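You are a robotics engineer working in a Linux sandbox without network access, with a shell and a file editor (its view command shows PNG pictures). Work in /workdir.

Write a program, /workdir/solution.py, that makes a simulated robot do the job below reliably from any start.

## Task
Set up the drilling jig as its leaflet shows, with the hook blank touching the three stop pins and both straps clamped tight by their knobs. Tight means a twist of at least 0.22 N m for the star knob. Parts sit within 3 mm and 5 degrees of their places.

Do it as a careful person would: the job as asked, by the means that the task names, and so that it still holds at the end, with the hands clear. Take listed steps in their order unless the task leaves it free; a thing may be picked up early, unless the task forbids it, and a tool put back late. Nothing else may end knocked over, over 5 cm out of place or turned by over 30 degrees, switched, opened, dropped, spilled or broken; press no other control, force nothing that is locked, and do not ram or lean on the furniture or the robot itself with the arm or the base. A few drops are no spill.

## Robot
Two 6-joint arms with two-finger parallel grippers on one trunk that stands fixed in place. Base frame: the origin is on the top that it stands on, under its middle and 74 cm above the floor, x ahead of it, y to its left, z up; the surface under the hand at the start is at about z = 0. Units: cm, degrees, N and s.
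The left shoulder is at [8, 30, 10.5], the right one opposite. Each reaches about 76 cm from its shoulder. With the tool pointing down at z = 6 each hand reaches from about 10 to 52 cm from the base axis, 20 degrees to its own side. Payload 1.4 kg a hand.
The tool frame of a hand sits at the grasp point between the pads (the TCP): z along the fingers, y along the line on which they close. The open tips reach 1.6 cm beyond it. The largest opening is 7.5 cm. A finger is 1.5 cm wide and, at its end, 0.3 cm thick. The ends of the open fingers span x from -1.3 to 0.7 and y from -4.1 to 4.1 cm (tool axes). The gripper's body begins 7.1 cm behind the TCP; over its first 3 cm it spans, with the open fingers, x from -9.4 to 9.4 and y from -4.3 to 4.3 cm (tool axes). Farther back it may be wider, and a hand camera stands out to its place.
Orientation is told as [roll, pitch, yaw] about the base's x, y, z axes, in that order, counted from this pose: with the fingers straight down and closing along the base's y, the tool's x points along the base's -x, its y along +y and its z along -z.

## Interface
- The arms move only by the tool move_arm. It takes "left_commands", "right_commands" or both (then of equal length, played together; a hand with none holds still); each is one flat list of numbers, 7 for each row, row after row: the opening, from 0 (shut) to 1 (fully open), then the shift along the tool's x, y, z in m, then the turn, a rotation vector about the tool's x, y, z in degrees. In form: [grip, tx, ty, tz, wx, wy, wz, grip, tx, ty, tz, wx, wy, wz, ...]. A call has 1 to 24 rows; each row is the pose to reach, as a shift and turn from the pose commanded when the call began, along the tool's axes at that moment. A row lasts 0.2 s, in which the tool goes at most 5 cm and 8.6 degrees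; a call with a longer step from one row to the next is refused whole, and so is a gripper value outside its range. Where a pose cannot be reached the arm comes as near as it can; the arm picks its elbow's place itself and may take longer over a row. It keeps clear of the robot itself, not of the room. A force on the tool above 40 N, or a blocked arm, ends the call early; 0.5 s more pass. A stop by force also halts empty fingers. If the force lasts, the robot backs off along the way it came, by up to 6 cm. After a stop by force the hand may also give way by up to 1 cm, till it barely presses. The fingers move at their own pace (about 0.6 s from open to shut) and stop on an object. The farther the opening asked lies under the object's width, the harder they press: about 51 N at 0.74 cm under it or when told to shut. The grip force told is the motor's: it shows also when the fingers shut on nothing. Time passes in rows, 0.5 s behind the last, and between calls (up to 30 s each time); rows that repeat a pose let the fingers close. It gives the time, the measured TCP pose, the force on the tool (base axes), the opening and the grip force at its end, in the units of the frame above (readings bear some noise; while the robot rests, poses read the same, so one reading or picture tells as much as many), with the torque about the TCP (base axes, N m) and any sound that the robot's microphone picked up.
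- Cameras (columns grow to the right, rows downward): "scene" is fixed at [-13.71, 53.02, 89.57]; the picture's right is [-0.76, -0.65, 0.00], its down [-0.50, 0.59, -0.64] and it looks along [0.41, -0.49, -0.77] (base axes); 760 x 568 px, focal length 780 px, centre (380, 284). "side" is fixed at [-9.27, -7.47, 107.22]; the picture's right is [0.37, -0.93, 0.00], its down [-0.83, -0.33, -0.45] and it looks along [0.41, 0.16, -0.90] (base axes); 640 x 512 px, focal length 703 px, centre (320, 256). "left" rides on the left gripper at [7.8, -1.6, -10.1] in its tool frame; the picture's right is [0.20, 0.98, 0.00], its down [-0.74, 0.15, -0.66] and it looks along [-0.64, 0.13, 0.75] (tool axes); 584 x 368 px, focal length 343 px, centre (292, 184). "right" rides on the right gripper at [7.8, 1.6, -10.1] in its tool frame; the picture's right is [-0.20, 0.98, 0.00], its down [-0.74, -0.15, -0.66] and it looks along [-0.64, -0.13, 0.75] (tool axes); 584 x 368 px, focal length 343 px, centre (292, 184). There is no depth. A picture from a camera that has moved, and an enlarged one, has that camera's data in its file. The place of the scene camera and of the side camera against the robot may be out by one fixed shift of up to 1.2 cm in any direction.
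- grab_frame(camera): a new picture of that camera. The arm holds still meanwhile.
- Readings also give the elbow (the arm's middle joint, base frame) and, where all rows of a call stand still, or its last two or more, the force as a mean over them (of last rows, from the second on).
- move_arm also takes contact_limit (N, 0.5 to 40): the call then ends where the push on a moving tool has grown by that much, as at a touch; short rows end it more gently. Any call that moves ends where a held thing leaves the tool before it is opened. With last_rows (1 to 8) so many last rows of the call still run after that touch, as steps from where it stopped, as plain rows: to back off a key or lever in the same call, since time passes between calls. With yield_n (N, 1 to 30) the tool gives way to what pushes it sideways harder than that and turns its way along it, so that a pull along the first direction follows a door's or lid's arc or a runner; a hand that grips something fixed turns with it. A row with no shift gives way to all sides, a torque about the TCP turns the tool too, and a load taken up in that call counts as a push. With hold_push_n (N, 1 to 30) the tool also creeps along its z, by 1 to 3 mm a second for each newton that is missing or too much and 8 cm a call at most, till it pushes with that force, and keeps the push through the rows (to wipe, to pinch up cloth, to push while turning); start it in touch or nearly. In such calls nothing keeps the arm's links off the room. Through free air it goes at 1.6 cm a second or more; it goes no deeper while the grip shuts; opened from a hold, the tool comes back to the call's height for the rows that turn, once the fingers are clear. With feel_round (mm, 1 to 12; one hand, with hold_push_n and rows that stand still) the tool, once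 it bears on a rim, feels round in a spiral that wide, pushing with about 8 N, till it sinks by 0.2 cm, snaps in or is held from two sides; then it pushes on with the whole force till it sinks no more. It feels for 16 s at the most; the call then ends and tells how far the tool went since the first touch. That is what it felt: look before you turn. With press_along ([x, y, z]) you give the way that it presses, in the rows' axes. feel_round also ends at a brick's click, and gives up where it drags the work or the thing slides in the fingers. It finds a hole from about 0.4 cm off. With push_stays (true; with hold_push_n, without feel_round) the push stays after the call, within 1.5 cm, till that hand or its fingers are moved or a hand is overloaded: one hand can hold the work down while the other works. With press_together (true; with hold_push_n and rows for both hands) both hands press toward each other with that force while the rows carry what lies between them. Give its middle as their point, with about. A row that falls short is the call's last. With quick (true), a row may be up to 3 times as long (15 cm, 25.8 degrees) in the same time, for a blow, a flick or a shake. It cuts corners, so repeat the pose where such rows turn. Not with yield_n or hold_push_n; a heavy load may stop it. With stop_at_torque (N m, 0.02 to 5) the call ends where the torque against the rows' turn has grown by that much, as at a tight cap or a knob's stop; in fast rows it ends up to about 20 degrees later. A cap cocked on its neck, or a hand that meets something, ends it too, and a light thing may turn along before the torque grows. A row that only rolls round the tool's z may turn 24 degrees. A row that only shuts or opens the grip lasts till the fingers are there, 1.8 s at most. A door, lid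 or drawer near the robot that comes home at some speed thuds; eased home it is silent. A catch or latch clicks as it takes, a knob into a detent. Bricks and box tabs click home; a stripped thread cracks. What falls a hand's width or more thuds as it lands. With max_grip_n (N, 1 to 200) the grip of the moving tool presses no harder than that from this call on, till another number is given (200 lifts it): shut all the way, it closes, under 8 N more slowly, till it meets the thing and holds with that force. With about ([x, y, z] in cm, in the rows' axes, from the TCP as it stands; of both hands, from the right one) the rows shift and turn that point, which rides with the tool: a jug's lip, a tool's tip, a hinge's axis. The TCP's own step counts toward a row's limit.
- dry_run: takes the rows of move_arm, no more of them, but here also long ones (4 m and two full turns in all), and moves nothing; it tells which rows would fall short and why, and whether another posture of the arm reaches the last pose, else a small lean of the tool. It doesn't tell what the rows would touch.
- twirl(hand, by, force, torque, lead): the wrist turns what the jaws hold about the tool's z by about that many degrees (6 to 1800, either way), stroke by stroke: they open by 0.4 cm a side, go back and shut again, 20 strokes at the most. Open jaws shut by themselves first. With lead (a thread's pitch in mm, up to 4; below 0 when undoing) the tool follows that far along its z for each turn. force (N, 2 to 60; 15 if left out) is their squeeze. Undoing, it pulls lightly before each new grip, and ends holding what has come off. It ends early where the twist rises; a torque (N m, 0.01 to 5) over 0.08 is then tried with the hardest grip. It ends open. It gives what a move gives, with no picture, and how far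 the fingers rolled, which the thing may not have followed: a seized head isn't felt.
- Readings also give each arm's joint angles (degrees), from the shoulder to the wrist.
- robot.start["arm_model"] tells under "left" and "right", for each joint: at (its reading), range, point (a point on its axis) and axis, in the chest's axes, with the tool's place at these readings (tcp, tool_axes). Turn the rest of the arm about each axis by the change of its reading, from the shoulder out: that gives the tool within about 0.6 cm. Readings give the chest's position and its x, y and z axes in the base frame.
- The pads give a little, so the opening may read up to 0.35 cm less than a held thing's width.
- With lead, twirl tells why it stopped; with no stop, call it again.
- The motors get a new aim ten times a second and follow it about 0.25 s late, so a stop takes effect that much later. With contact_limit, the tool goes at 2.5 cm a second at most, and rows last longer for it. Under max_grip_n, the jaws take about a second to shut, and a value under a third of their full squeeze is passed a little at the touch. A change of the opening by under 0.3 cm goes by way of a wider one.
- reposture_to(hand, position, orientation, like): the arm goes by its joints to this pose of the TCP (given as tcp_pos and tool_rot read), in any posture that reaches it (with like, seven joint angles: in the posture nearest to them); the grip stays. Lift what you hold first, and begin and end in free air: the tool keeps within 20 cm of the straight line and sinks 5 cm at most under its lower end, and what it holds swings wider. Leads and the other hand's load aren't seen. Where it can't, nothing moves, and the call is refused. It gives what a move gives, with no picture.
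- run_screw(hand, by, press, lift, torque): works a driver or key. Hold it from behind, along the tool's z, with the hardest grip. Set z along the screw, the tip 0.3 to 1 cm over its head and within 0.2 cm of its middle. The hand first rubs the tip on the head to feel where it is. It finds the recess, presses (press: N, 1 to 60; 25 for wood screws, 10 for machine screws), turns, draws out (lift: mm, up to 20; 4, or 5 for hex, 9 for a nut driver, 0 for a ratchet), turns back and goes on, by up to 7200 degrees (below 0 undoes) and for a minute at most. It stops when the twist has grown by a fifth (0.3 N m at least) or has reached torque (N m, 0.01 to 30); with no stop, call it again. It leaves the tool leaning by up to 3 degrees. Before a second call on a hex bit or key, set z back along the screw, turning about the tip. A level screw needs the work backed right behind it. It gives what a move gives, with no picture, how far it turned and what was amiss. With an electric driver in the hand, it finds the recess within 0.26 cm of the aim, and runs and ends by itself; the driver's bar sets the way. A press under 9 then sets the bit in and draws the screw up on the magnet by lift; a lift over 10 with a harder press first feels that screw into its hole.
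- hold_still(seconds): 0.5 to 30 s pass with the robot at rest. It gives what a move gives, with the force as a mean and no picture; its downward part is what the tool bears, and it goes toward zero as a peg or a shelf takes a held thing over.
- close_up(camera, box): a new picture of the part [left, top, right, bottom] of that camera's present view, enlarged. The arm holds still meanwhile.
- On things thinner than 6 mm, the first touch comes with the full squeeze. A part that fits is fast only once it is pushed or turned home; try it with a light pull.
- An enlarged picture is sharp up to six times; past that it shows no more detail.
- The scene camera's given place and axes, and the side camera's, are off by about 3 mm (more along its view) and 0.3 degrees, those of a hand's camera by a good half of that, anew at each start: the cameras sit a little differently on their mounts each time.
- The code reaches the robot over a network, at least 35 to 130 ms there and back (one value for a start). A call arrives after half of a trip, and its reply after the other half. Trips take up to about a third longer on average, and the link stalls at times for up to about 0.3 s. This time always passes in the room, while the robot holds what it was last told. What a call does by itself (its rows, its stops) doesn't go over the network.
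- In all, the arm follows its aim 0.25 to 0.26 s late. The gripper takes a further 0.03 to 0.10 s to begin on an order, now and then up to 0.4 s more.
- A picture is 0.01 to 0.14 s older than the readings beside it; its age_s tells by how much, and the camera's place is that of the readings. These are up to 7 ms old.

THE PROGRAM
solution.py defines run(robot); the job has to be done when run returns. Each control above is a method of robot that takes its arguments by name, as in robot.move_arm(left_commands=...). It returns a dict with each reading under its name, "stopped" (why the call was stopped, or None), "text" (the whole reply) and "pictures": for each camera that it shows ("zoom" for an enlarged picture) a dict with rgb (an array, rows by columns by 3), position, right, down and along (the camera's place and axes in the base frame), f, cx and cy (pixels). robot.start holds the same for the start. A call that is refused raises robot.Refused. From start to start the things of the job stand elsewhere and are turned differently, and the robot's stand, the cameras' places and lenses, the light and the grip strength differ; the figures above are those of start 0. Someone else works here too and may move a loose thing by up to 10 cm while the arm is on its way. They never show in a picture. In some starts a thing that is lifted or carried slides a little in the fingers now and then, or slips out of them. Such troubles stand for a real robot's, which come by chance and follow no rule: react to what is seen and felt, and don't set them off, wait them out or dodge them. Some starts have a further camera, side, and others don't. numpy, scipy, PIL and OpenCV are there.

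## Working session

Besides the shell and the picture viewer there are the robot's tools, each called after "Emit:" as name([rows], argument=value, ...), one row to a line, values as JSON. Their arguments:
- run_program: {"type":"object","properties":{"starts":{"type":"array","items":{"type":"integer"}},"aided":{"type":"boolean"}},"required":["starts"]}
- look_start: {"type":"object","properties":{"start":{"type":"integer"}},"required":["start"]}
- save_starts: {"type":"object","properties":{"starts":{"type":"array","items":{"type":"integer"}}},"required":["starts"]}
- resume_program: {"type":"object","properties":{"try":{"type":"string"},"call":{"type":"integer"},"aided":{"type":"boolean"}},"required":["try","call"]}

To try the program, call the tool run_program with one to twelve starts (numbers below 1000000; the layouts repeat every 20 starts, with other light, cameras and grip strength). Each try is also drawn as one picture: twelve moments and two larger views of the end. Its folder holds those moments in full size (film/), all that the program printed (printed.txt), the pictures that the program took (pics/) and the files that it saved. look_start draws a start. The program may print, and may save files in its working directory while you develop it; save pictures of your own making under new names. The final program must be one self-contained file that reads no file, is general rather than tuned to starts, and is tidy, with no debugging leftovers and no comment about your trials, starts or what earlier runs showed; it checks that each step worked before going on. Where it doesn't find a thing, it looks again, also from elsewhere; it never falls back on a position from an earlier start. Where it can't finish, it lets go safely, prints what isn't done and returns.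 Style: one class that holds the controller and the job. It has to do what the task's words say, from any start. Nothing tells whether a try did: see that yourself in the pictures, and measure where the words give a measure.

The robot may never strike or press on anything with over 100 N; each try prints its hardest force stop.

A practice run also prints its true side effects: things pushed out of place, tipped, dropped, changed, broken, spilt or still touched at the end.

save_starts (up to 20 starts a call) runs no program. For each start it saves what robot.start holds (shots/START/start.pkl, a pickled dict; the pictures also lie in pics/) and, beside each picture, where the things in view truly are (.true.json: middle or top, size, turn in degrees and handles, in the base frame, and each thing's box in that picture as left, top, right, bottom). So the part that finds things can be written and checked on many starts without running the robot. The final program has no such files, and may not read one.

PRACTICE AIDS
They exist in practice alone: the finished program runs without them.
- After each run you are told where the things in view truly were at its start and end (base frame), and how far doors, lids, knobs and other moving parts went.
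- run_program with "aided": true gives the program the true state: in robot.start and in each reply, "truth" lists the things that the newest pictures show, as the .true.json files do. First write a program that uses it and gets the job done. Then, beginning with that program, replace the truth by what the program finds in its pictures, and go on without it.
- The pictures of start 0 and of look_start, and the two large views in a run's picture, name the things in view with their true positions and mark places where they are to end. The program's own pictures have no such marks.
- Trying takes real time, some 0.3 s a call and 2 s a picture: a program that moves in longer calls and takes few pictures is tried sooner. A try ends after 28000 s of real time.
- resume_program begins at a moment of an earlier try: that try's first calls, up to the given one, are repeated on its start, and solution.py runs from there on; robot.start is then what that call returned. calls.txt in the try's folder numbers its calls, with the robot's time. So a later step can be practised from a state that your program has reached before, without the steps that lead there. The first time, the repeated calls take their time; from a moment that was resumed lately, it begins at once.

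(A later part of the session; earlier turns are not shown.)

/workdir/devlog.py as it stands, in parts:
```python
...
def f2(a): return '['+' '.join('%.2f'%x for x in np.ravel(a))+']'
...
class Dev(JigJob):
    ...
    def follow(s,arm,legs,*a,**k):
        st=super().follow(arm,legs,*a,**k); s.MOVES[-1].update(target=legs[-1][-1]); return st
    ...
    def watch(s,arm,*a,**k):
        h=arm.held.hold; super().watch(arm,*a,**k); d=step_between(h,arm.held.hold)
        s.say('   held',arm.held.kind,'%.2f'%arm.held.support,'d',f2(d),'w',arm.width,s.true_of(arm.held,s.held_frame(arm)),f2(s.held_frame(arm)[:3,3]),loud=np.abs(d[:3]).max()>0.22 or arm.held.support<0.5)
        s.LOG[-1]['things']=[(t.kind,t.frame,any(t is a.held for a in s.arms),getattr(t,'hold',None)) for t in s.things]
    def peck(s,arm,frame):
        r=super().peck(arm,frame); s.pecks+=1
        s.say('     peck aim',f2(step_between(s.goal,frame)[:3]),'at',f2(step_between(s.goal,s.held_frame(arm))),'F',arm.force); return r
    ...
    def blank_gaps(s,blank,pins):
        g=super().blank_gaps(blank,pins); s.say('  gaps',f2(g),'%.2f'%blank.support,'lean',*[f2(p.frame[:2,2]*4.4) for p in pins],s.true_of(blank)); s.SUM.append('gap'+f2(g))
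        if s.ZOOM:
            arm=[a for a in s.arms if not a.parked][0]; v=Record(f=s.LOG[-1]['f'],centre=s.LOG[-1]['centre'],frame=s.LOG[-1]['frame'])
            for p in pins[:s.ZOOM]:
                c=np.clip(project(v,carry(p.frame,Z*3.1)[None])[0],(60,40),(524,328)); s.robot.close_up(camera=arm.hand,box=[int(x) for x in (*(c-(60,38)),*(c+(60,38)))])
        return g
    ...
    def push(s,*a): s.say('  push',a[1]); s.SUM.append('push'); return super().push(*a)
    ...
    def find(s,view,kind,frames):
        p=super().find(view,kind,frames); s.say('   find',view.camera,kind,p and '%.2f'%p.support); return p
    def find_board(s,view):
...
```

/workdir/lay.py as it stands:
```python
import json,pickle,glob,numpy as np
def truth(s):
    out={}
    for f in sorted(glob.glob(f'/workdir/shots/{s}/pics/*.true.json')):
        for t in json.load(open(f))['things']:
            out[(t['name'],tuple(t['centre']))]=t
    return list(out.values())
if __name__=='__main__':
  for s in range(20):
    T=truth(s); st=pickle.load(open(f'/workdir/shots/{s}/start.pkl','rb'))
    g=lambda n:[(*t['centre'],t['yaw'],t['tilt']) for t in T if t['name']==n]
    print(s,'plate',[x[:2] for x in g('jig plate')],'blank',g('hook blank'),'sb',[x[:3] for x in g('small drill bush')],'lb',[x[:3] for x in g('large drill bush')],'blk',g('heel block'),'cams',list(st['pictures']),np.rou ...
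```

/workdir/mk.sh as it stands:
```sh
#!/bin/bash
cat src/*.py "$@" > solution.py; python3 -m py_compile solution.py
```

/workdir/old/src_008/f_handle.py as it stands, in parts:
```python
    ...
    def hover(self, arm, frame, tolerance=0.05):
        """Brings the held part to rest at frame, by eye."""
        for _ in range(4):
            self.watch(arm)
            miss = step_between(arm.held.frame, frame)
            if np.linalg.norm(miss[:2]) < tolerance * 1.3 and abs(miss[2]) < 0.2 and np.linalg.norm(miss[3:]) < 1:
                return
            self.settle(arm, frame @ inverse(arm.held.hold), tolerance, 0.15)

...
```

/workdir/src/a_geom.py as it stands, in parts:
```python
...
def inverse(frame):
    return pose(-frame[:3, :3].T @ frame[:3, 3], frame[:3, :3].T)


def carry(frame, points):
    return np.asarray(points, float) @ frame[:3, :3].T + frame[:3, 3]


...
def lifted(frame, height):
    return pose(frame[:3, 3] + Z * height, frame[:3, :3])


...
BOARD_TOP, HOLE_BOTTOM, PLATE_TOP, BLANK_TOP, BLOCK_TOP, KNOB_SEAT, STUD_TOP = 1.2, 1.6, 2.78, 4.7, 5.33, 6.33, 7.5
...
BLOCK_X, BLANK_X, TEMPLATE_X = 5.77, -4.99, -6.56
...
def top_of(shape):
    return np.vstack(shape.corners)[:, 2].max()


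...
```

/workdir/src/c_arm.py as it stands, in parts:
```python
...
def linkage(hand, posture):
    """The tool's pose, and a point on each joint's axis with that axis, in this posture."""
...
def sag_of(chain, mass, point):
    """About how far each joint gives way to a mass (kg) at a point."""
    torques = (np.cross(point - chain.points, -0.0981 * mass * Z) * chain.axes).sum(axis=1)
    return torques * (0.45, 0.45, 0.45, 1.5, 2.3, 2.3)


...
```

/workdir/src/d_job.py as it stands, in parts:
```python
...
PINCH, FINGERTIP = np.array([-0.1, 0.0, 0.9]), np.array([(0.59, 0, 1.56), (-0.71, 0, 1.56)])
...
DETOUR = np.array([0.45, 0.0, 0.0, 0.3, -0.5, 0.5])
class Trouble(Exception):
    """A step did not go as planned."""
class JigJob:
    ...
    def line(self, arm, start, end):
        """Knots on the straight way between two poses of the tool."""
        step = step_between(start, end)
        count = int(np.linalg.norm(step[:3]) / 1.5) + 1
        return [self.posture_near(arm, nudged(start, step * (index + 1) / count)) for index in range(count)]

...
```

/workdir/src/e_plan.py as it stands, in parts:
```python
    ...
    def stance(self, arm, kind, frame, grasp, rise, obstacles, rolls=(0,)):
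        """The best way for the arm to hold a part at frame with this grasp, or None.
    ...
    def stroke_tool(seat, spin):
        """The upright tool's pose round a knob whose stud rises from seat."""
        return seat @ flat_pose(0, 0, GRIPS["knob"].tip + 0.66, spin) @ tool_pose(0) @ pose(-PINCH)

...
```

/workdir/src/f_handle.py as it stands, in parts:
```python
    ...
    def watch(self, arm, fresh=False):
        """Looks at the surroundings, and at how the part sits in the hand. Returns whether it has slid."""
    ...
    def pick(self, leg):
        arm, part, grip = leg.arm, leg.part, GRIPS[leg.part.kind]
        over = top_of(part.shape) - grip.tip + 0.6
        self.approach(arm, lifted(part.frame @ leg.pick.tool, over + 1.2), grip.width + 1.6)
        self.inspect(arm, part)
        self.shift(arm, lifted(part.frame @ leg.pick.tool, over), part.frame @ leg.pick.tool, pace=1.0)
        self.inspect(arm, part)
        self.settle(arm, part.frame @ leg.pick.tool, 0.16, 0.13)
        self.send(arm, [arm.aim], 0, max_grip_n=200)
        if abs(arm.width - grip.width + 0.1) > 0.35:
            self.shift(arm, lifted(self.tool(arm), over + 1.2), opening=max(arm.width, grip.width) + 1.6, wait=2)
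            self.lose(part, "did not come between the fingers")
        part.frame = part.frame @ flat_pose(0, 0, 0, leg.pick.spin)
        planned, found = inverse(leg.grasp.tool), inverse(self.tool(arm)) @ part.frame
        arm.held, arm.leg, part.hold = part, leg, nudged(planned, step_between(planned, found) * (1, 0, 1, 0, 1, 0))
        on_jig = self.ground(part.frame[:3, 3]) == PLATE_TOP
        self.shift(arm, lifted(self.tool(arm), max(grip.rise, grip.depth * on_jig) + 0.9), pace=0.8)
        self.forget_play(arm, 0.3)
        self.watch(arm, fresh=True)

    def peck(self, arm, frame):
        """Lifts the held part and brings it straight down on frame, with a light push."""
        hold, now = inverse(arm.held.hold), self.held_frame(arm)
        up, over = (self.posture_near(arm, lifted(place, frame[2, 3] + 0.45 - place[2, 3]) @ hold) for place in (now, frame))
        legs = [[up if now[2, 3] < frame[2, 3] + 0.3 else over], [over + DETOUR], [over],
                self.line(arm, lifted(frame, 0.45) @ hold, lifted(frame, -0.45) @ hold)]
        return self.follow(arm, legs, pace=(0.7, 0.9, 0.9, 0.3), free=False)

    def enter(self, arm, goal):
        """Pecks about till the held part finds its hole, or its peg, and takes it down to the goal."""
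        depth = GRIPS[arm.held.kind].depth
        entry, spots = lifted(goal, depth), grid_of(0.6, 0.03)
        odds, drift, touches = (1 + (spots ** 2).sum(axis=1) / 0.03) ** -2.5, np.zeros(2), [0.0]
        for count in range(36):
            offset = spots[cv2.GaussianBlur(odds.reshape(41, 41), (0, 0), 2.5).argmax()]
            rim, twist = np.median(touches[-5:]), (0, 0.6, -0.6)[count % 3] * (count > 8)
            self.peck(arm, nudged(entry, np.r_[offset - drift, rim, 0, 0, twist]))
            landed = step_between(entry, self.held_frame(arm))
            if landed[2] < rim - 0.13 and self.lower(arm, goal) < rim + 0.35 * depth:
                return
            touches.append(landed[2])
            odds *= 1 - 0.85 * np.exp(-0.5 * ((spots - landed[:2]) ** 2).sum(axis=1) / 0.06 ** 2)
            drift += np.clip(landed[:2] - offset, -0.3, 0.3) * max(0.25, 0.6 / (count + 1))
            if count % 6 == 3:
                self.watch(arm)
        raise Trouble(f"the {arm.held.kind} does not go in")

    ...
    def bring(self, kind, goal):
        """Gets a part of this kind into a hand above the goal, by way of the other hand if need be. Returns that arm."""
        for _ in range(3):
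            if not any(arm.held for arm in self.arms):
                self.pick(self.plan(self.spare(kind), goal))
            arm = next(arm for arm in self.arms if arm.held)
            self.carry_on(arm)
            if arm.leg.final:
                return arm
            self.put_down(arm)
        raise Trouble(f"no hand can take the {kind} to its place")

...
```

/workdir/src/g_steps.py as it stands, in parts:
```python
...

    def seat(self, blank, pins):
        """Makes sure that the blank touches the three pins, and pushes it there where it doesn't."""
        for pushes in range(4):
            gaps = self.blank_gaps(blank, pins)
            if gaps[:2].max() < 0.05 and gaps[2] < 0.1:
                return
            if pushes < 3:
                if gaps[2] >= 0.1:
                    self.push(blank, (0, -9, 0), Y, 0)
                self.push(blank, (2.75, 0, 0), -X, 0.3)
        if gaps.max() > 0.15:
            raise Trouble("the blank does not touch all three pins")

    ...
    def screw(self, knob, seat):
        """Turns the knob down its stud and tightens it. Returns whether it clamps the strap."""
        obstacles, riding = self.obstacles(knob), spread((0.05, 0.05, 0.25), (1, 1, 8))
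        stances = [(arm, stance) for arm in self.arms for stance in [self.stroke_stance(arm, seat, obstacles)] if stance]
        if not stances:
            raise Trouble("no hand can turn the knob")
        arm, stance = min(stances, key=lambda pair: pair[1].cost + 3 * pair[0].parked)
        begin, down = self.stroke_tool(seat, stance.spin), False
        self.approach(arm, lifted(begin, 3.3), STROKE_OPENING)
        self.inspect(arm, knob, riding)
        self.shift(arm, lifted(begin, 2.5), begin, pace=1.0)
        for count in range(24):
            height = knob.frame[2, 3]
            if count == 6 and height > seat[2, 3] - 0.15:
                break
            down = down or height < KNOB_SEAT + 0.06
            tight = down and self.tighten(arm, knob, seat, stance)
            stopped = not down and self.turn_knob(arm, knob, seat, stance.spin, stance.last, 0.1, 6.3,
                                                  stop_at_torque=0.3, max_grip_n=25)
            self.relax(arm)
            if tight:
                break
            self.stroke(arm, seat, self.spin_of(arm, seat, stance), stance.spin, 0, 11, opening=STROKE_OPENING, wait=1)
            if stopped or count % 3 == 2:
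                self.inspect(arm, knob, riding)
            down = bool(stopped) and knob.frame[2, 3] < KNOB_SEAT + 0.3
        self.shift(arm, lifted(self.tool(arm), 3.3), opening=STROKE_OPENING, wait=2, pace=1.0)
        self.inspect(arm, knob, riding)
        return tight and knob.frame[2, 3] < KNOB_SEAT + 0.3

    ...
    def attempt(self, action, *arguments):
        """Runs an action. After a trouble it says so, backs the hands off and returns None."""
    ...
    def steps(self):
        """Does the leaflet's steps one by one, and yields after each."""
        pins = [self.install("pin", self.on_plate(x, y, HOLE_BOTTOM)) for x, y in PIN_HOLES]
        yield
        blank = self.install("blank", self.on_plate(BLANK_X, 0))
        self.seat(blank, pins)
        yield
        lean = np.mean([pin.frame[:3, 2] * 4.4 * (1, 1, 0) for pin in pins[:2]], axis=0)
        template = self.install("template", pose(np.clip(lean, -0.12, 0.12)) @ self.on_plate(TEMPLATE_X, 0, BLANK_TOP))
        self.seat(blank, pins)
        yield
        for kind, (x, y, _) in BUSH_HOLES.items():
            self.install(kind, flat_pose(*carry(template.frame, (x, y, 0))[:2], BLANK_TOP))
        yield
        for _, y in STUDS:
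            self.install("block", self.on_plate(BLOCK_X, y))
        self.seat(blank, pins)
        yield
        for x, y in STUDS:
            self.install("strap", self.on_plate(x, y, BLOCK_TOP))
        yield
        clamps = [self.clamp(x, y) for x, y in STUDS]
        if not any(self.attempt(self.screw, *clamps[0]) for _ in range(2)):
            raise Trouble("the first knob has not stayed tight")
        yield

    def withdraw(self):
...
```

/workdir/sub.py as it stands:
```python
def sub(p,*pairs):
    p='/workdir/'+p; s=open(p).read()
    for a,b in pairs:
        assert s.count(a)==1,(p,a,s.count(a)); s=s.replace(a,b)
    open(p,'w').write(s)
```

```bash
cd /workdir; python3 - <<'E'
from sub import sub
sub('src/f_handle.py',
('''        self.watch(arm, fresh=True)

    def peck(self, arm, frame):
        """Lifts the held part and brings it straight down on frame, with a light push."""
''','''        self.watch(arm, fresh=True)
        caught = top_of(part.shape) - carry(inverse(part.hold), FINGERTIP)[:, 2].min()
        if caught < 0.55 * (top_of(part.shape) - grip.tip) and grip.rise < 1 and not on_jig:
            leg.end, leg.final = part.frame, False

    def peck(self, arm, frame, press):
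        """Lifts the held part and brings it straight down on frame, with a light push and the weight of press kg."""
'''),
('''        legs = [[up if now[2, 3] < frame[2, 3] + 0.3 else over], [over + DETOUR], [over],
                self.line(arm, lifted(frame, 0.45) @ hold, lifted(frame, -0.45) @ hold)]
        return self.follow(arm, legs, pace=(0.7, 0.9, 0.9, 0.3), free=False)
''','''        down = self.line(arm, lifted(frame, 0.45) @ hold, lifted(frame, -0.45) @ hold)
        down.append(down[-1] + sag_of(linkage(arm.hand, down[-1]), press, frame[:3, 3]))
        legs = [[up if now[2, 3] < frame[2, 3] + 0.3 else over], [over + DETOUR], [over], down]
        return self.follow(arm, legs, pace=(0.7, 0.9, 0.9, 0.3), free=False)
'''),
('''        odds, drift, touches = (1 + (spots ** 2).sum(axis=1) / 0.03) ** -2.5, np.zeros(2), [0.0]
        for count in range(36):
''','''        drift, slid = np.zeros(2), True
        for count in range(36):
            if slid:
                odds, touches = (1 + (spots ** 2).sum(axis=1) / 0.03) ** -2.5, [0.0]
'''),
('''np.r_[offset - drift, rim, 0, 0, twist]))''','''np.r_[offset - drift, rim, 0, 0, twist]), min(0.1 * count, 0.35))'''),
('''            if count % 6 == 3:
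                self.watch(arm)
''','''            slid = (count % 6 == 3 or landed[2] > rim + 0.3) and self.watch(arm)
'''),
('''        for _ in range(3):
            if not any(arm.held for arm in self.arms):''','''        for _ in range(4):
            if not any(arm.held for arm in self.arms):'''))
sub('src/g_steps.py',
('''    def seat(self, blank, pins):
        """Makes sure that the blank touches the three pins, and pushes it there where it doesn't."""
        for pushes in range(4):
            gaps = self.blank_gaps(blank, pins)
            if gaps[:2].max() < 0.05 and gaps[2] < 0.1:
                return
            if pushes < 3:
                if gaps[2] >= 0.1:
                    self.push(blank, (0, -9, 0), Y, 0)
                self.push(blank, (2.75, 0, 0), -X, 0.3)
        if gaps.max() > 0.15:
''','''    def seat(self, blank, pins, pushes):
        """Makes sure that the blank touches the three pins, and pushes it there where it doesn't."""
        for count in range(pushes + 1):
            gaps = self.blank_gaps(blank, pins)
            if count == pushes or (gaps < np.array([0.02, 0.02, 0.04]) + 0.015 * count).all():
                break
            if gaps[2] >= 0.04:
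                self.attempt(self.push, blank, (0, -9, 0), Y, 0)
            self.attempt(self.push, blank, (2.75, 0, 0), -X, 0.3)
        if gaps.max() > 0.15:
'''),
('''BLANK_X, 0))
        self.seat(blank, pins)''','''BLANK_X, 0))
        self.seat(blank, pins, 4)'''),
('''BLANK_TOP))
        self.seat(blank, pins)''','''BLANK_TOP))
        self.seat(blank, pins, 2)'''),
('''(BLOCK_X, y))
        self.seat(blank, pins)
''','''(BLOCK_X, y))
'''),
('''BLOCK_TOP))
        yield''','''BLOCK_TOP))
        self.seat(blank, pins, 2)
        yield'''),
('''        if not any(self.attempt(self.screw, *clamps[0]) for _ in range(2)):
            raise Trouble("the first knob has not stayed tight")
''','''        if not any(self.attempt(self.screw, *clamps[0]) for _ in range(2)):
            raise Trouble("the first knob has not stayed tight")
        self.seat(blank, pins, 0)
'''),
('''        begin, down = self.stroke_tool(seat, stance.spin), False
''','''        begin, down, idle = self.stroke_tool(seat, stance.spin), knob.frame[2, 3] < KNOB_SEAT + 0.15, 0
'''),
('''            down = down or height < KNOB_SEAT + 0.06
''','''            idle += height < KNOB_SEAT + 0.06
            down = down or idle > 2
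'''))
sub('devlog.py',('''def peck(s,arm,frame):
        r=super().peck(arm,frame)''','''def peck(s,arm,frame,press):
        r=super().peck(arm,frame,press)'''),
("h=arm.held.hold; super().watch(arm,*a,**k);","h=arm.held.hold; sl=super().watch(arm,*a,**k);"),
("for t in s.things]\n    def peck","for t in s.things]; return sl\n    def peck"),
("p and '%.2f'%p.support","p is not None and f2(p[:3,3])"),("ZOOM=3","ZOOM=0"),
("loud=np.abs(d[:3]).max()>0.22 or","loud=sl or"))
E
./mk.sh devlog.py; cat mock.py | head -70; python3 mock.py 0 10 2>&1 | tail -8 | cut -c1-250
```

```text
# kinematic mock without pictures or contact: catches crashes and refused rows
import sys,pickle,os
from lay import truth
src=open('solution.py').read(); exec(src)
KINDS={'hook blank':('blank',90),'small drill bush':('small bush',0),'large drill bush':('large bush',0),'heel block':('block',90)}
class Mock:
    class Refused(Exception): pass
    def __init__(s,k):
        s.start=pickle.load(open(f'/workdir/shots/{k}/start.pkl','rb')); s.start['truth']=truth(k); s.t=0; s.rng=np.random.default_rng(k); s.closed={}; s.tq=0; s.turns={}
        s.cmd={h:pose(s.start[h+'_tcp_pos'],Rotation.from_euler('xyz',s.start[h+'_tool_rot'],degrees=True).as_matrix()@FINGERS_DOWN) for h in ARM_FOOT}
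        s.q={h:posture_for(h,s.cmd[h]) for h in ARM_FOOT}; s.w={h:7.5 for h in ARM_FOOT}
    def reply(s):
        r=dict(stopped=None,text='',t=s.t)
        for h in ARM_FOOT:
            T=linkage(h,s.q[h]).tool
            r.update({h+'_tcp_pos':T[:3,3],h+'_tool_rot':Rotation.from_matrix(T[:3,:3]@FINGERS_DOWN).as_euler('xyz',degrees=True),h+'_grip_width':s.w[h],h+'_wrist_force':[0,0,0],h+'_wrist_torque':[0,0,s.tq]})
        return r
    def move_arm(s,quick=False,**k):
        h=[h for h in ARM_FOOT if h+'_commands' in k][0]; rows=np.reshape(k[h+'_commands'],(-1,7)); assert len(rows)<=24; last=np.eye(4); C=s.cmd[h]; n=s.rng.normal(size=6)*[.05,.05,.05,.1,.1,.1]
        for r in rows:
            D=pose(r[1:4]*100,turn(r[4:])); d=step_between(last,D); last=D; m=3 if quick else 1
            assert np.linalg.norm(d[:3])<5*m and np.linalg.norm(d[3:])<8.6*m and 0<=r[0]<=1,(d,quick)
            s.cmd[h]=C@D; a=posture_for(h,nudged(s.cmd[h],n)); f=friction_of(a)*1.1; s.q[h]=np.clip(s.q[h],a-f,a+f)
        w=r[0]*7.5; s.tq=0
        if w==0:
            near=[t for t in Dev.JOB.things[2:] if np.linalg.norm(t.frame[:2,3]-s.cmd[h][:2,3])<4 and s.cmd[h][2,3]-t.frame[2,3]<5]
            if s.closed.get(h): w=s.w[h]
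            if near and k.get('max_grip_n'):
                t=min(near,key=lambda t:np.linalg.norm(t.frame[:3,3]+Z*GRIPS[t.kind].tip-s.cmd[h][:3,3])); w=s.w[h] if s.closed.get(h) else GRIPS[t.kind].width-.1
                if t.kind=='knob' and quick and t.placed: t.frame=lifted(t.frame,-min(.2,t.frame[2,3]-KNOB_SEAT)); s.tq=.7*(t.frame[2,3]<KNOB_SEAT+.01)
        s.closed[h]=r[0]==0; s.w[h]=w; s.t+=len(rows)*.2+.5
        return s.reply()
def look(s,arm,loose=(),view=None):
    s.robot.pic+=1; arm.doubt=arm.doubt*.3+np.diag(ERROR_SIZES**2)*.01
    for t in s.things: t.support,t.shown=0.9,50
    for t,_ in loose:
        if t.kind=='blank' and s.ground(t.frame[:3,3])>2: t.frame=s.on_plate(BLANK_X+.2*(s.robot.pic%3==0),-.2*(s.robot.pic%3==0))
    return Record(tool=s.tool(arm),sure=True,frame=np.eye(4),f=1,centre=0,result=Record(total=1,amount=np.ones(1),cost=0))
def survey(job):
    T=job.robot.truth; b=[t for t in T if 'template' in t['name']][0]['centre']; job.lay_out(flat_pose(b[0]-9.75,b[1]-26.5,0))
    for t in T:
        if t['name'] in KINDS:
            k,y=KINDS[t['name']]; job.things.append(job.new_part(k,job.resting(job.shapes[k],*t['centre'][:2],flat_pose(0,0,0,t['yaw']+y))))
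    job.choose_rests()
    for a in job.arms: job.look(a)
JigJob.look=look; JigJob.survey=survey; JigJob.fit_held=lambda s,a,v,h,p:Record(hold=h,support=.9)
os.chdir('tmp')
for k in sys.argv[1:]:
    t0=time.process_time(); run(Mock(int(k))); _print(k,'cpu %.0f'%(time.process_time()-t0),'\n'.join(x[:600] for x in Dev.JOB.BRIEF[:-1][-5:]),' '.join(x.split('/')[0] for x in Dev.JOB.SUM if 'gap' not in x),flush=True)
  File "<string>", line 1742, in fit_in
  File "<string>", line 1526, in bring
  File "<string>", line 1452, in pick
  File "<string>", line 1862, in watch
  File "<string>", line 1421, in watch
  File "<string>", line 354, in mark_known
  File "<string>", line 345, in visible_edges
  File "<string>", line 326, in in_s 
```

```bash
cd /workdir; sed -i 's/JigJob.fit_held=lambda s,a,v,h,p:Record(hold=h,support=.9)/JigJob.watch=lambda s,a,fresh=False:(s.look(a),False)[1]/' mock.py; python3 mock.py 0 10 2>&1 | tail -8 | cut -c1-350
```

```text
266|98|631s >> The jig is set up.
0 cpu 20  pin:l0 pin:l0 pin:l0 bla:l0 push push tem:l0 push push sma:r7 lar:l0 blo:r0 blo:r0l0 str:r0 str:r19 push push kno:r0 screw:True kno:r0l0 screw:True screw:True
162|72|395s >> Not done: straps over the studs; knobs tight.
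10 cpu 8 160|72|387s >> Cannot go on: the blank does not touch all three pins. pin:r0 pin:r0 pin:l0 bla:r13 push push tem:l19 push push sma:r0 lar:r0 blo:r0 blo:r19 str:r0 str:r0 push push push push
```

Emit:
run_program(starts=[8,9,10,11,12,13,14,15,16,17,18,19], aided=true)

```text
start 8: the program ran to its end; ended at 1103 s after 524 calls; force stops 0; side effects: none; picture: runs/011_start8/film.png
truly, at the start (base frame, cm): stop pin middle [26.0, 22.5, 3.5], turned -90.0 degrees; stop pin middle [26.0, 28.0, 3.5], turned -90.0 degrees; stop pin middle [26.0, 33.5, 3.5], turned -90.0 degrees; hook blank middle [33.0, 36.3, 2.2], turned 91.0 degrees; drilling template middle [44.5, 30.5, 2.5], turned -90.0 degrees; small drill bush middle [21.4, -35.7, 2.2], turned 134.0 degrees; large drill bush middle [17.5, -5.9, 1.0], turned -121.0 degrees; heel block middle [48.2, -19.7, 2.5], turned -82.0 degrees; clamp strap middle [31.8, -19.5, 2.7], turned 0.0 degrees; heel block middle [46.1, -28.4, 2.5], turned -5.0 degrees; clamp strap middle [38.6, -19.5, 2.7], turned 0.0 degrees; star knob middle [28.5, -31.5, 3.3], turned -90.0 degrees; star knob middle [37.5, -31.5, 3.3], turned -90.0 degrees; jig plate middle [34.7, 4.0, 4.4], turned -90.0 degrees; drilling jig project board middle [47.0, 4.0, 1.4], turned -90.0 degrees; drilling jig leaflet middle [63.2, 4.0, 14.5], turned -90.0 degrees
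truly, at the end (base frame, cm): stop pin middle [26.5, 8.0, 3.9], turned -103.0 degrees; stop pin middle [29.7, 13.6, 3.9], turned -123.0 degrees; stop pin middle [26.4, 0.0, 3.9], turned -169.0 degrees; hook blank middle [29.7, 4.0, 3.7], turned -90.0 degrees; drilling template middle [28.1, 4.1, 5.0], turned -90.0 degrees; small drill bush middle [29.3, 6.3, 5.7], turned -166.0 degrees; large drill bush middle [29.3, 1.9, 5.7], turned -106.0 degrees; heel block middle [40.5, -2.8, 4.1], turned -90.0 degrees; clamp strap middle [34.9, -2.9, 5.8], turned -90.0 degrees; heel block middle [40.5, 10.8, 4.1], turned 90.0 degrees; clamp strap middle [34.8, 10.7, 5.8], turned -90.0 degrees; star knob middle [34.9, 10.8, 7.6], turned 59.0 degrees; star knob middle [34.9, -2.8, 7.6], turned 13.0 degrees
524|123|1103s >> The jig is set up.

start 9: the program ran to its end; ended at 980 s after 485 calls; force stops 0; side effects: none; picture: runs/011_start9/film.png
truly, at the start (base frame, cm): stop pin middle [26.0, 27.5, 3.5], turned -90.0 degrees; stop pin middle [26.0, 33.0, 3.5], turned -90.0 degrees; stop pin middle [26.0, 38.5, 3.5], turned -90.0 degrees; hook blank middle [33.1, 42.1, 2.2], turned 96.0 degrees; drilling template middle [44.5, 35.5, 2.5], turned -90.0 degrees; small drill bush middle [15.6, -10.2, 1.0], turned 110.0 degrees; large drill bush middle [33.6, -32.1, 2.2], turned -112.0 degrees; heel block middle [46.3, -10.4, 2.5], turned 128.0 degrees; clamp strap middle [31.8, -14.5, 2.7], turned 0.0 degrees; heel block middle [48.6, -26.9, 2.5], turned 45.0 degrees; clamp strap middle [38.6, -14.5, 2.7], turned 0.0 degrees; star knob middle [28.5, -26.5, 3.3], turned -90.0 degrees; star knob middle [37.5, -26.5, 3.3], turned -90.0 degrees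; jig plate middle [34.7, 9.0, 4.4], turned -90.0 degrees; drilling jig project board middle [47.0, 9.0, 1.4], turned -90.0 degrees; drilling jig leaflet middle [63.2, 9.0, 14.5], turned -90.0 degrees
truly, at the end (base frame, cm): stop pin middle [26.5, 13.0, 3.9], turned -135.0 degrees; stop pin middle [29.7, 18.6, 3.9], turned -137.0 degrees; stop pin middle [26.5, 5.0, 3.9], turned -166.0 degrees; hook blank middle [29.8, 9.1, 3.7], turned -90.0 degrees; drilling template middle [28.3, 9.0, 5.0], turned -90.0 degrees; small drill bush middle [29.5, 11.2, 5.7], turned 155.0 degrees; large drill bush middle [29.5, 6.7, 5.7], turned -7.0 degrees; heel block middle [40.4, 2.2, 4.1], turned 90.0 degrees; clamp strap middle [34.8, 2.1, 5.8], turned -90.0 degrees; heel block middle [40.5, 15.8, 4.1], turned -90.0 degrees; clamp strap middle [34.8, 15.9, 5.8], turned 90.0 degrees; star knob middle [34.9, 2.2, 7.6], turned 107.0 degrees; star knob middle [34.9, 15.8, 7.6], turned 70.0 degrees; jig plate middle [34.7, 9.0, 4.4], turned -90.0 degrees
485|115|980s >> The jig is set up.

start 10: the program ran to its end; ended at 881 s after 411 calls; force stops 0; side effects: none; picture: runs/011_start10/film.png
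truly, at the start (base frame, cm): stop pin middle [26.0, 2.5, 3.5], turned -90.0 degrees; stop pin middle [26.0, 8.0, 3.5], turned -90.0 degrees; stop pin middle [26.0, 13.5, 3.5], turned -90.0 degrees; hook blank middle [36.2, 9.7, 2.2], turned -86.0 degrees; drilling template middle [44.5, 10.5, 2.5], turned -90.0 degrees; small drill bush middle [30.5, -30.9, 2.2], turned 57.0 degrees; large drill bush middle [21.7, -58.8, 2.2], turned -165.0 degrees; heel block middle [47.4, -38.8, 2.5], turned 104.0 degrees; clamp strap middle [31.8, -39.5, 2.7], turned 0.0 degrees; heel block middle [55.4, -51.0, 2.5], turned -133.0 degrees; clamp strap middle [38.6, -39.5, 2.7], turned 0.0 degrees; star knob middle [28.5, -51.5, 3.3], turned -90.0 degrees; star knob middle [37.5, -51.5, 3.3], turned -90.0 degrees
truly, at the end (base frame, cm): stop pin middle [26.5, -20.0, 3.9], turned -121.0 degrees; stop pin middle [26.5, -12.0, 3.9], turned -89.0 degrees; stop pin middle [29.7, -6.4, 3.9], turned -96.0 degrees; hook blank middle [29.8, -15.9, 3.7], turned -90.0 degrees; drilling template middle [28.2, -16.1, 5.0], turned -91.0 degrees; small drill bush middle [29.5, -13.8, 5.7], turned 42.0 degrees; large drill bush middle [29.4, -18.3, 5.7], turned -80.0 degrees; heel block middle [40.5, -22.8, 4.1], turned 90.0 degrees; clamp strap middle [34.9, -22.9, 5.8], turned 90.0 degrees; heel block middle [40.5, -9.1, 4.1], turned -90.0 degrees; clamp strap middle [34.9, -9.3, 5.8], turned 90.0 degrees; star knob middle [34.9, -22.8, 7.6], turned 44.0 degrees; star knob middle [34.9, -9.2, 7.6], turned 61.0 degrees; jig plate middle [34.7, -16.0, 4.4], turned -90.0 degrees
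411|97|881s >> The jig is set up.

start 11: the program ran to its end; ended at 1043 s after 512 calls; force stops 0; side effects: none; picture: runs/011_start11/film.png
truly, at the start (base frame, cm): stop pin middle [26.0, 22.5, 3.5], turned -90.0 degrees; stop pin middle [26.0, 28.0, 3.5], turned -90.0 degrees; stop pin middle [26.0, 33.5, 3.5], turned -90.0 degrees; hook blank middle [34.2, 38.7, 2.2], turned 97.0 degrees; drilling template middle [44.5, 30.5, 2.5], turned -90.0 degrees; small drill bush middle [19.9, -25.9, 1.0], turned 85.0 degrees; large drill bush middle [18.6, 7.1, 1.0], turned 131.0 degrees; heel block middle [36.0, -41.1, 2.0], turned 99.0 degrees; clamp strap middle [31.8, -19.5, 2.7], turned 0.0 degrees; heel block middle [51.8, -28.1, 2.5], turned -178.0 degrees; clamp strap middle [38.6, -19.5, 2.7], turned 0.0 degrees; star knob middle [28.5, -31.5, 3.3], turned -90.0 degrees; star knob middle [37.5, -31.5, 3.3], turned -90.0 degrees; jig plate middle [34.7, 4.0, 4.4], turned -90.0 degrees; drilling jig project board middle [47.0, 4.0, 1.4], turned -90.0 degrees; drilling jig leaflet middle [63.2, 4.0, 14.5], turned -90.0 degrees
truly, at the end (base frame, cm): stop pin middle [26.5, 0.0, 3.9], turned -135.0 degrees; stop pin middle [29.8, 13.5, 3.9], turned -121.0 degrees; stop pin middle [26.4, 8.0, 3.9], turned -146.0 degrees; hook blank middle [29.7, 4.0, 3.7], turned -90.0 degrees; drilling template middle [28.1, 4.0, 5.0], turned -89.0 degrees; small drill bush middle [29.3, 6.3, 5.7], turned 103.0 degrees; large drill bush middle [29.3, 1.8, 5.7], turned 102.0 degrees; heel block middle [40.4, -2.8, 4.1], turned 90.0 degrees; clamp strap middle [34.9, -2.8, 5.8], turned -90.0 degrees; heel block middle [40.5, 10.8,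 4.1], turned -90.0 degrees; clamp strap middle [34.8, 10.7, 5.8], turned -90.0 degrees; star knob middle [34.9, 10.8, 7.6], turned 59.0 degrees; star knob middle [34.9, -2.8, 7.6], turned 21.0 degrees
512|136|1042s >> The jig is set up.

start 12: the program ran to its end; ended at 97 s after 64 calls; force stops 0; side effects: none; picture: runs/011_start12/film.png
truly, at the start (base frame, cm): stop pin middle [21.0, 22.5, 3.5], turned -90.0 degrees; stop pin middle [21.0, 28.0, 3.5], turned -90.0 degrees; stop pin middle [21.0, 33.5, 3.5], turned -90.0 degrees; hook blank middle [29.5, 30.5, 2.2], turned -87.0 degrees; drilling template middle [39.5, 30.5, 2.5], turned -90.0 degrees; small drill bush middle [41.6, -21.0, 2.2], turned -105.0 degrees; large drill bush middle [18.6, -40.8, 1.1], turned 10.0 degrees; heel block middle [52.1, -29.6, 2.5], turned 44.0 degrees; clamp strap middle [26.8, -19.5, 2.7], turned 0.0 degrees; heel block middle [35.7, -38.2, 2.5], turned -81.0 degrees; clamp strap middle [33.6, -19.5, 2.7], turned 0.0 degrees; star knob middle [23.5, -31.5, 3.3], turned -90.0 degrees; star knob middle [32.5, -31.5, 3.3], turned -90.0 degrees; drilling jig project board middle [42.0, 4.0, 1.4], turned -90.0 degrees; jig plate middle [29.7, 4.0, 4.4], turned -90.0 degrees; drilling jig leaflet middle [58.2, 4.0, 14.5], turned -90.0 degrees
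truly, at the end (base frame, cm): stop pin middle [21.0, 22.5, 3.5], turned -90.0 degrees; stop pin middle [21.0, 28.0, 3.5], turned -90.0 degrees; stop pin middle [21.0, 33.5, 3.5], turned -90.0 degrees; hook blank middle [29.5, 30.5, 2.2], turned -87.0 degrees; drilling template middle [39.5, 30.5, 2.5], turned -90.0 degrees; small drill bush middle [41.6, -21.0, 2.2], turned -105.0 degrees; large drill bush middle [18.6, -40.8, 1.1], turned 10.0 degrees; heel block middle [52.1, -29.6, 2.5], turned 44.0 degrees; clamp strap middle [26.8, -19.5, 2.7], turned 0.0 degrees; heel block middle [35.7, -38.2, 2.5], turned -81.0 degrees; clamp strap middle [33.6, -19.5, 2.7], turned 0.0 degrees; star knob middle [23.5, -31.5, 3.3], turned -90.0 degrees; star knob middle [32.5, -31.5, 3.3], turned -90.0 degrees
64|45|97s >> Not done: stop pins in their holes; blank against the pins; template over the front pins; bushes in the template; heel blocks on their pegs; straps over the studs; knobs tight.

start 13: the program ran to its end; ended at 1219 s after 585 calls; force stops 0; side effects: none; picture: runs/011_start13/film.png
truly, at the start (base frame, cm): stop pin middle [26.0, 22.5, 3.5], turned -90.0 degrees; stop pin middle [26.0, 28.0, 3.5], turned -90.0 degrees; stop pin middle [26.0, 33.5, 3.5], turned -90.0 degrees; hook blank middle [34.5, 30.5, 2.2], turned -87.0 degrees; drilling template middle [44.5, 30.5, 2.5], turned -90.0 degrees; small drill bush middle [45.1, -38.5, 2.2], turned -174.0 degrees; large drill bush middle [27.6, -23.0, 2.2], turned -179.0 degrees; heel block middle [48.1, -14.3, 2.5], turned 87.0 degrees; clamp strap middle [31.8, -19.5, 2.7], turned 0.0 degrees; heel block middle [56.3, -26.3, 2.5], turned 79.0 degrees; clamp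 strap middle [38.6, -19.5, 2.7], turned 0.0 degrees; star knob middle [28.5, -31.5, 3.3], turned -90.0 degrees; star knob middle [37.5, -31.5, 3.3], turned -90.0 degrees; jig plate middle [34.7, 4.0, 4.4], turned -90.0 degrees; drilling jig project board middle [47.0, 4.0, 1.4], turned -90.0 degrees; drilling jig leaflet middle [63.2, 4.0, 14.5], turned -90.0 degrees
truly, at the end (base frame, cm): stop pin middle [26.5, 8.0, 3.9], turned -104.0 degrees; stop pin middle [26.4, 0.0, 3.9], turned -135.0 degrees; stop pin middle [29.7, 13.5, 3.9], turned -136.0 degrees; hook blank middle [29.8, 4.0, 3.7], turned 90.0 degrees; drilling template middle [28.1, 4.0, 5.0], turned -91.0 degrees; small drill bush middle [29.4, 6.2, 5.7], turned 12.0 degrees; large drill bush middle [29.3, 1.7, 5.7], turned -120.0 degrees; heel block middle [40.5, -2.8, 4.1], turned 90.0 degrees; clamp strap middle [35.0, -2.8, 5.8], turned -90.0 degrees; heel block middle [40.5, 10.8, 4.1], turned 90.0 degrees; clamp strap middle [35.0, 10.8, 5.8], turned -90.0 degrees; star knob middle [34.9, 10.8, 7.6], turned 68.0 degrees; star knob middle [34.9, -2.8, 7.6], turned 7.0 degrees
585|132|1219s >> The jig is set up.

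start 14: the program ran to its end; ended at 938 s after 465 calls; force stops 0; side effects: none; picture: runs/011_start14/film.png
truly, at the start (base frame, cm): stop pin middle [26.0, 32.5, 3.5], turned -90.0 degrees; stop pin middle [26.0, 38.0, 3.5], turned -90.0 degrees; stop pin middle [26.0, 43.5, 3.5], turned -90.0 degrees; hook blank middle [34.5, 40.5, 2.2], turned -87.0 degrees; drilling template middle [44.5, 40.5, 2.5], turned -90.0 degrees; small drill bush middle [45.4, -8.3, 2.2], turned -179.0 degrees; large drill bush middle [41.6, -26.3, 2.2], turned -145.0 degrees; heel block middle [31.4, -31.0, 2.1], turned 147.0 degrees; clamp strap middle [31.8, -9.5, 2.7], turned 0.0 degrees; heel block middle [56.0, -21.5, 2.5], turned -40.0 degrees; clamp strap middle [38.6, -9.5, 2.7], turned 0.0 degrees; star knob middle [28.5, -21.5, 3.3], turned -90.0 degrees; star knob middle [37.5, -21.5, 3.3], turned -90.0 degrees; jig plate middle [34.7, 14.0, 4.4], turned -90.0 degrees; drilling jig project board middle [47.0, 14.0, 1.4], turned -90.0 degrees; drilling jig leaflet middle [63.2, 14.0, 14.5], turned -90.0 degrees
truly, at the end (base frame, cm): stop pin middle [29.8, 23.6, 3.9], turned -121.0 degrees; stop pin middle [26.5, 18.0, 3.9], turned -149.0 degrees; stop pin middle [26.5, 10.0, 3.9], turned -167.0 degrees; hook blank middle [29.7, 14.1, 3.7], turned 90.0 degrees; drilling template middle [28.1, 14.0, 5.0], turned -90.0 degrees; small drill bush middle [29.3, 16.2, 5.7], turned -147.0 degrees; large drill bush middle [29.4, 11.8, 5.7], turned -98.0 degrees; heel block middle [40.5, 20.8, 4.1], turned -90.0 degrees; clamp strap middle [34.9, 7.3, 5.8], turned 90.0 degrees; heel block middle [40.5, 7.2, 4.1], turned -90.0 degrees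; clamp strap middle [34.8, 20.9, 5.8], turned 90.0 degrees; star knob middle [34.9, 20.8, 7.6], turned 83.0 degrees; star knob middle [34.9, 7.2, 7.6], turned 56.0 degrees; jig plate middle [34.7, 14.0, 4.4], turned -90.0 degrees
465|118|938s >> The jig is set up.

start 15: the program ran to its end; ended at 949 s after 461 calls; force stops 0; side effects: none; picture: runs/011_start15/film.png
truly, at the start (base frame, cm): stop pin middle [26.0, 22.5, 3.5], turned -90.0 degrees; stop pin middle [26.0, 28.0, 3.5], turned -90.0 degrees; stop pin middle [26.0, 33.5, 3.5], turned -90.0 degrees; hook blank middle [34.5, 30.5, 2.2], turned -87.0 degrees; drilling template middle [44.5, 30.5, 2.5], turned -90.0 degrees; small drill bush middle [32.0, -38.6, 2.2], turned 131.0 degrees; large drill bush middle [16.4, -17.6, 1.0], turned 149.0 degrees; heel block middle [48.2, -12.4, 2.5], turned 94.0 degrees; clamp strap middle [31.8, -19.5, 2.7], turned 0.0 degrees; heel block middle [45.4, -31.8, 2.5], turned 21.0 degrees; clamp strap middle [38.6, -19.5, 2.7], turned 0.0 degrees; star knob middle [28.5, -31.5, 3.3], turned -90.0 degrees; star knob middle [37.5, -31.5, 3.3], turned -90.0 degrees; jig plate middle [34.7, 4.0, 4.4], turned -90.0 degrees; drilling jig project board middle [47.0, 4.0, 1.4], turned -90.0 degrees; drilling jig leaflet middle [63.2, 4.0, 14.5], turned -90.0 degrees
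truly, at the end (base frame, cm): stop pin middle [26.5, 0.0, 3.9], turned -122.0 degrees; stop pin middle [29.8, 13.6, 3.9], turned -120.0 degrees; stop pin middle [26.5, 8.0, 3.9], turned -149.0 degrees; hook blank middle [29.7, 4.0, 3.7], turned 90.0 degrees; drilling template middle [28.1, 4.0, 5.0], turned -90.0 degrees; small drill bush middle [29.3, 6.3, 5.7], turned -153.0 degrees; large drill bush middle [29.3, 1.7, 5.7], turned 129.0 degrees; heel block middle [40.5, -2.8, 4.1], turned 90.0 degrees; clamp strap middle [34.8, -2.8, 5.8], turned -90.0 degrees; heel block middle [40.5, 10.8, 4.1], turned -90.0 degrees; clamp strap middle [34.8, 10.7, 5.8], turned -90.0 degrees; star knob middle [34.9, 10.8, 7.6], turned 63.0 degrees; star knob middle [34.9, -2.8, 7.6], turned 15.0 degrees
461|118|949s >> The jig is set up.

start 16: the program ran to its end; ended at 977 s after 463 calls; force stops 0; side effects: none; picture: runs/011_start16/film.png
truly, at the start (base frame, cm): stop pin middle [26.0, 22.5, 3.5], turned -90.0 degrees; stop pin middle [26.0, 28.0, 3.5], turned -90.0 degrees; stop pin middle [26.0, 33.5, 3.5], turned -90.0 degrees; hook blank middle [34.5, 30.5, 2.2], turned -87.0 degrees; drilling template middle [44.5, 30.5, 2.5], turned -90.0 degrees; small drill bush middle [51.2, -4.5, 2.2], turned 160.0 degrees; large drill bush middle [49.4, -14.3, 2.2], turned -67.0 degrees; heel block middle [45.2, -36.0, 2.5], turned 100.0 degrees; clamp strap middle [31.8, -19.5, 2.7], turned 0.0 degrees; heel block middle [55.4, -26.1, 2.5], turned -57.0 degrees; clamp strap middle [38.6, -19.5, 2.7], turned 0.0 degrees; star knob middle [28.5, -31.5, 3.3], turned -90.0 degrees; star knob middle [37.5, -31.5, 3.3], turned -90.0 degrees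; jig plate middle [34.7, 4.0, 4.4], turned -90.0 degrees; drilling jig project board middle [47.0, 4.0, 1.4], turned -90.0 degrees; drilling jig leaflet middle [63.2, 4.0, 14.5], turned -90.0 degrees
truly, at the end (base frame, cm): stop pin middle [26.5, 8.0, 3.9], turned -121.0 degrees; stop pin middle [29.7, 13.5, 3.9], turned -123.0 degrees; stop pin middle [26.5, 0.0, 3.9], turned -166.0 degrees; hook blank middle [29.8, 4.1, 3.7], turned 90.0 degrees; drilling template middle [28.1, 3.9, 5.0], turned -90.0 degrees; small drill bush middle [29.3, 6.1, 5.7], turned -171.0 degrees; large drill bush middle [29.3, 1.7, 5.7], turned -8.0 degrees; heel block middle [40.5, -2.8, 4.1], turned 90.0 degrees; clamp strap middle [34.9, -2.8, 5.8], turned -90.0 degrees; heel block middle [40.4, 10.8, 4.1], turned 90.0 degrees; clamp strap middle [34.8, 10.7, 5.8], turned -90.0 degrees; star knob middle [34.9, 10.8, 7.6], turned 47.0 degrees; star knob middle [34.9, -2.8, 7.6], turned 12.0 degrees
463|114|977s >> The jig is set up.

start 17: the program ran to its end; ended at 457 s after 254 calls; force stops 0; side effects: none; picture: runs/011_start17/film.png
truly, at the start (base frame, cm): stop pin middle [26.0, 32.5, 3.5], turned -90.0 degrees; stop pin middle [26.0, 38.0, 3.5], turned -90.0 degrees; stop pin middle [26.0, 43.5, 3.5], turned -90.0 degrees; hook blank middle [34.5, 40.5, 2.2], turned -87.0 degrees; drilling template middle [44.5, 40.5, 2.5], turned -90.0 degrees; small drill bush middle [23.3, -19.6, 2.2], turned 65.0 degrees; large drill bush middle [17.4, -10.4, 1.0], turned -56.0 degrees; heel block middle [48.0, -6.0, 2.5], turned -94.0 degrees; clamp strap middle [31.8, -9.5, 2.7], turned 0.0 degrees; heel block middle [48.1, -23.9, 2.5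], turned 74.0 degrees; clamp strap middle [38.6, -9.5, 2.7], turned 0.0 degrees; star knob middle [28.5, -21.5, 3.3], turned -90.0 degrees; star knob middle [37.5, -21.5, 3.3], turned -90.0 degrees; jig plate middle [34.7, 14.0, 4.4], turned -90.0 degrees; drilling jig project board middle [47.0, 14.0, 1.4], turned -90.0 degrees; drilling jig leaflet middle [63.2, 14.0, 14.5], turned -90.0 degrees
truly, at the end (base frame, cm): stop pin middle [26.5, 10.0, 3.9], turned -150.0 degrees; stop pin middle [13.9, 0.2, 2.3], turned 162.0 degrees; stop pin middle [28.1, 17.9, 3.3], turned 78.0 degrees; hook blank middle [34.5, 40.5, 2.2], turned -87.0 degrees; drilling template middle [44.5, 40.5, 2.5], turned -90.0 degrees; small drill bush middle [23.3, -19.6, 2.2], turned 65.0 degrees; large drill bush middle [17.4, -10.4, 1.0], turned -56.0 degrees; heel block middle [48.0, -6.0, 2.5], turned -94.0 degrees; clamp strap middle [31.8, -9.5, 2.7], turned 0.0 degrees; heel block middle [48.1, -23.9, 2.5], turned 74.0 degrees; clamp strap middle [38.6, -9.5, 2.7], turned 0.0 degrees; star knob middle [28.5, -21.5, 3.3], turned -90.0 degrees; star knob middle [37.5, -21.5, 3.3], turned -90.0 degrees; jig plate middle [34.7, 14.0, 4.4], turned -90.0 degrees
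254|82|457s >> Not done: stop pins in their holes; blank against the pins; template over the front pins; bushes in the template; heel blocks on their pegs; straps over the studs; knobs tight.

start 18: the program ran to its end; ended at 842 s after 417 calls; force stops 0; side effects: none; picture: runs/011_start18/film.png
truly, at the start (base frame, cm): stop pin middle [26.0, 12.5, 3.5], turned -90.0 degrees; stop pin middle [26.0, 18.0, 3.5], turned -90.0 degrees; stop pin middle [26.0, 23.5, 3.5], turned -90.0 degrees; hook blank middle [31.5, 27.7, 2.2], turned -94.0 degrees; drilling template middle [44.5, 20.5, 2.5], turned -90.0 degrees; small drill bush middle [27.4, -46.3, 2.2], turned 40.0 degrees; large drill bush middle [18.6, -5.2, 1.0], turned 60.0 degrees; heel block middle [16.7, -24.0, 1.3], turned -24.0 degrees; clamp strap middle [31.8, -29.5, 2.7], turned 0.0 degrees; heel block middle [47.9, -40.3, 2.5], turned 117.0 degrees; clamp strap middle [38.6, -29.5, 2.7], turned 0.0 degrees; star knob middle [28.5, -41.5, 3.3], turned -90.0 degrees; star knob middle [37.5, -41.5, 3.3], turned -90.0 degrees; jig plate middle [34.7, -6.0, 4.4], turned -90.0 degrees; drilling jig project board middle [47.0, -6.0, 1.4], turned -90.0 degrees; drilling jig leaflet middle [63.2, -6.0, 14.5], turned -90.0 degrees
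truly, at the end (base frame, cm): stop pin middle [26.5, -10.0, 3.9], turned -120.0 degrees; stop pin middle [29.7, 3.6, 3.9], turned -104.0 degrees; stop pin middle [26.5, -2.0, 3.9], turned -135.0 degrees; hook blank middle [29.7, -6.0, 3.7], turned -90.0 degrees; drilling template middle [28.2, -6.0, 5.0], turned -90.0 degrees; small drill bush middle [29.4, -3.8, 5.7], turned 130.0 degrees; large drill bush middle [29.4, -8.3, 5.7], turned 91.0 degrees; heel block middle [40.4, 0.8, 4.1], turned -90.0 degrees; clamp strap middle [34.8, -12.8, 5.8], turned 90.0 degrees; heel block middle [40.5, -12.8, 4.1], turned 90.0 degrees; clamp strap middle [34.9, 0.8, 5.8], turned 90.0 degrees; star knob middle [34.9, 0.8, 7.6], turned 83.0 degrees; star knob middle [34.9, -12.8, 7.6], turned 6.0 degrees
417|111|842s >> The jig is set up.

start 19: the program ran to its end; ended at 906 s after 432 calls; force stops 0; side effects: none; picture: runs/011_start19/film.png
truly, at the start (base frame, cm): stop pin middle [26.0, 22.5, 3.5], turned -90.0 degrees; stop pin middle [26.0, 28.0, 3.5], turned -90.0 degrees; stop pin middle [26.0, 33.5, 3.5], turned -90.0 degrees; hook blank middle [34.5, 30.5, 2.2], turned -87.0 degrees; drilling template middle [44.5, 30.5, 2.5], turned -90.0 degrees; small drill bush middle [22.1, -17.6, 2.2], turned -143.0 degrees; large drill bush middle [21.5, -33.0, 2.2], turned -83.0 degrees; heel block middle [49.1, -14.8, 2.5], turned -4.0 degrees; clamp strap middle [31.8, -19.5, 2.7], turned 0.0 degrees; heel block middle [48.9, -30.7, 2.5], turned 162.0 degrees; clamp strap middle [38.6, -19.5, 2.7], turned 0.0 degrees; star knob middle [28.5, -31.5, 3.3], turned -90.0 degrees; star knob middle [37.5, -31.5, 3.3], turned -90.0 degrees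; jig plate middle [34.7, 4.0, 4.4], turned -90.0 degrees; drilling jig project board middle [47.0, 4.0, 1.4], turned -90.0 degrees; drilling jig leaflet middle [63.2, 4.0, 14.5], turned -90.0 degrees
truly, at the end (base frame, cm): stop pin middle [26.4, 8.0, 3.9], turned -102.0 degrees; stop pin middle [26.5, 0.0, 3.9], turned -135.0 degrees; stop pin middle [29.7, 13.5, 3.9], turned -136.0 degrees; hook blank middle [29.7, 4.0, 3.7], turned -90.0 degrees; drilling template middle [28.1, 4.0, 5.0], turned -90.0 degrees; small drill bush middle [29.3, 6.3, 5.7], turned -143.0 degrees; large drill bush middle [29.3, 1.8, 5.7], turned 7.0 degrees; heel block middle [40.5, -2.8, 4.1], turned -90.0 degrees; clamp strap middle [34.8, -2.8, 5.8], turned -90.0 degrees; heel block middle [40.5, 10.8, 4.1], turned -90.0 degrees; clamp strap middle [34.9, 10.9, 5.8], turned -90.0 degrees; star knob middle [34.9, 10.8, 7.6], turned 64.0 degrees; star knob middle [34.9, -2.8, 7.6], turned 8.0 degrees
432|109|906s >> The jig is set up.
```

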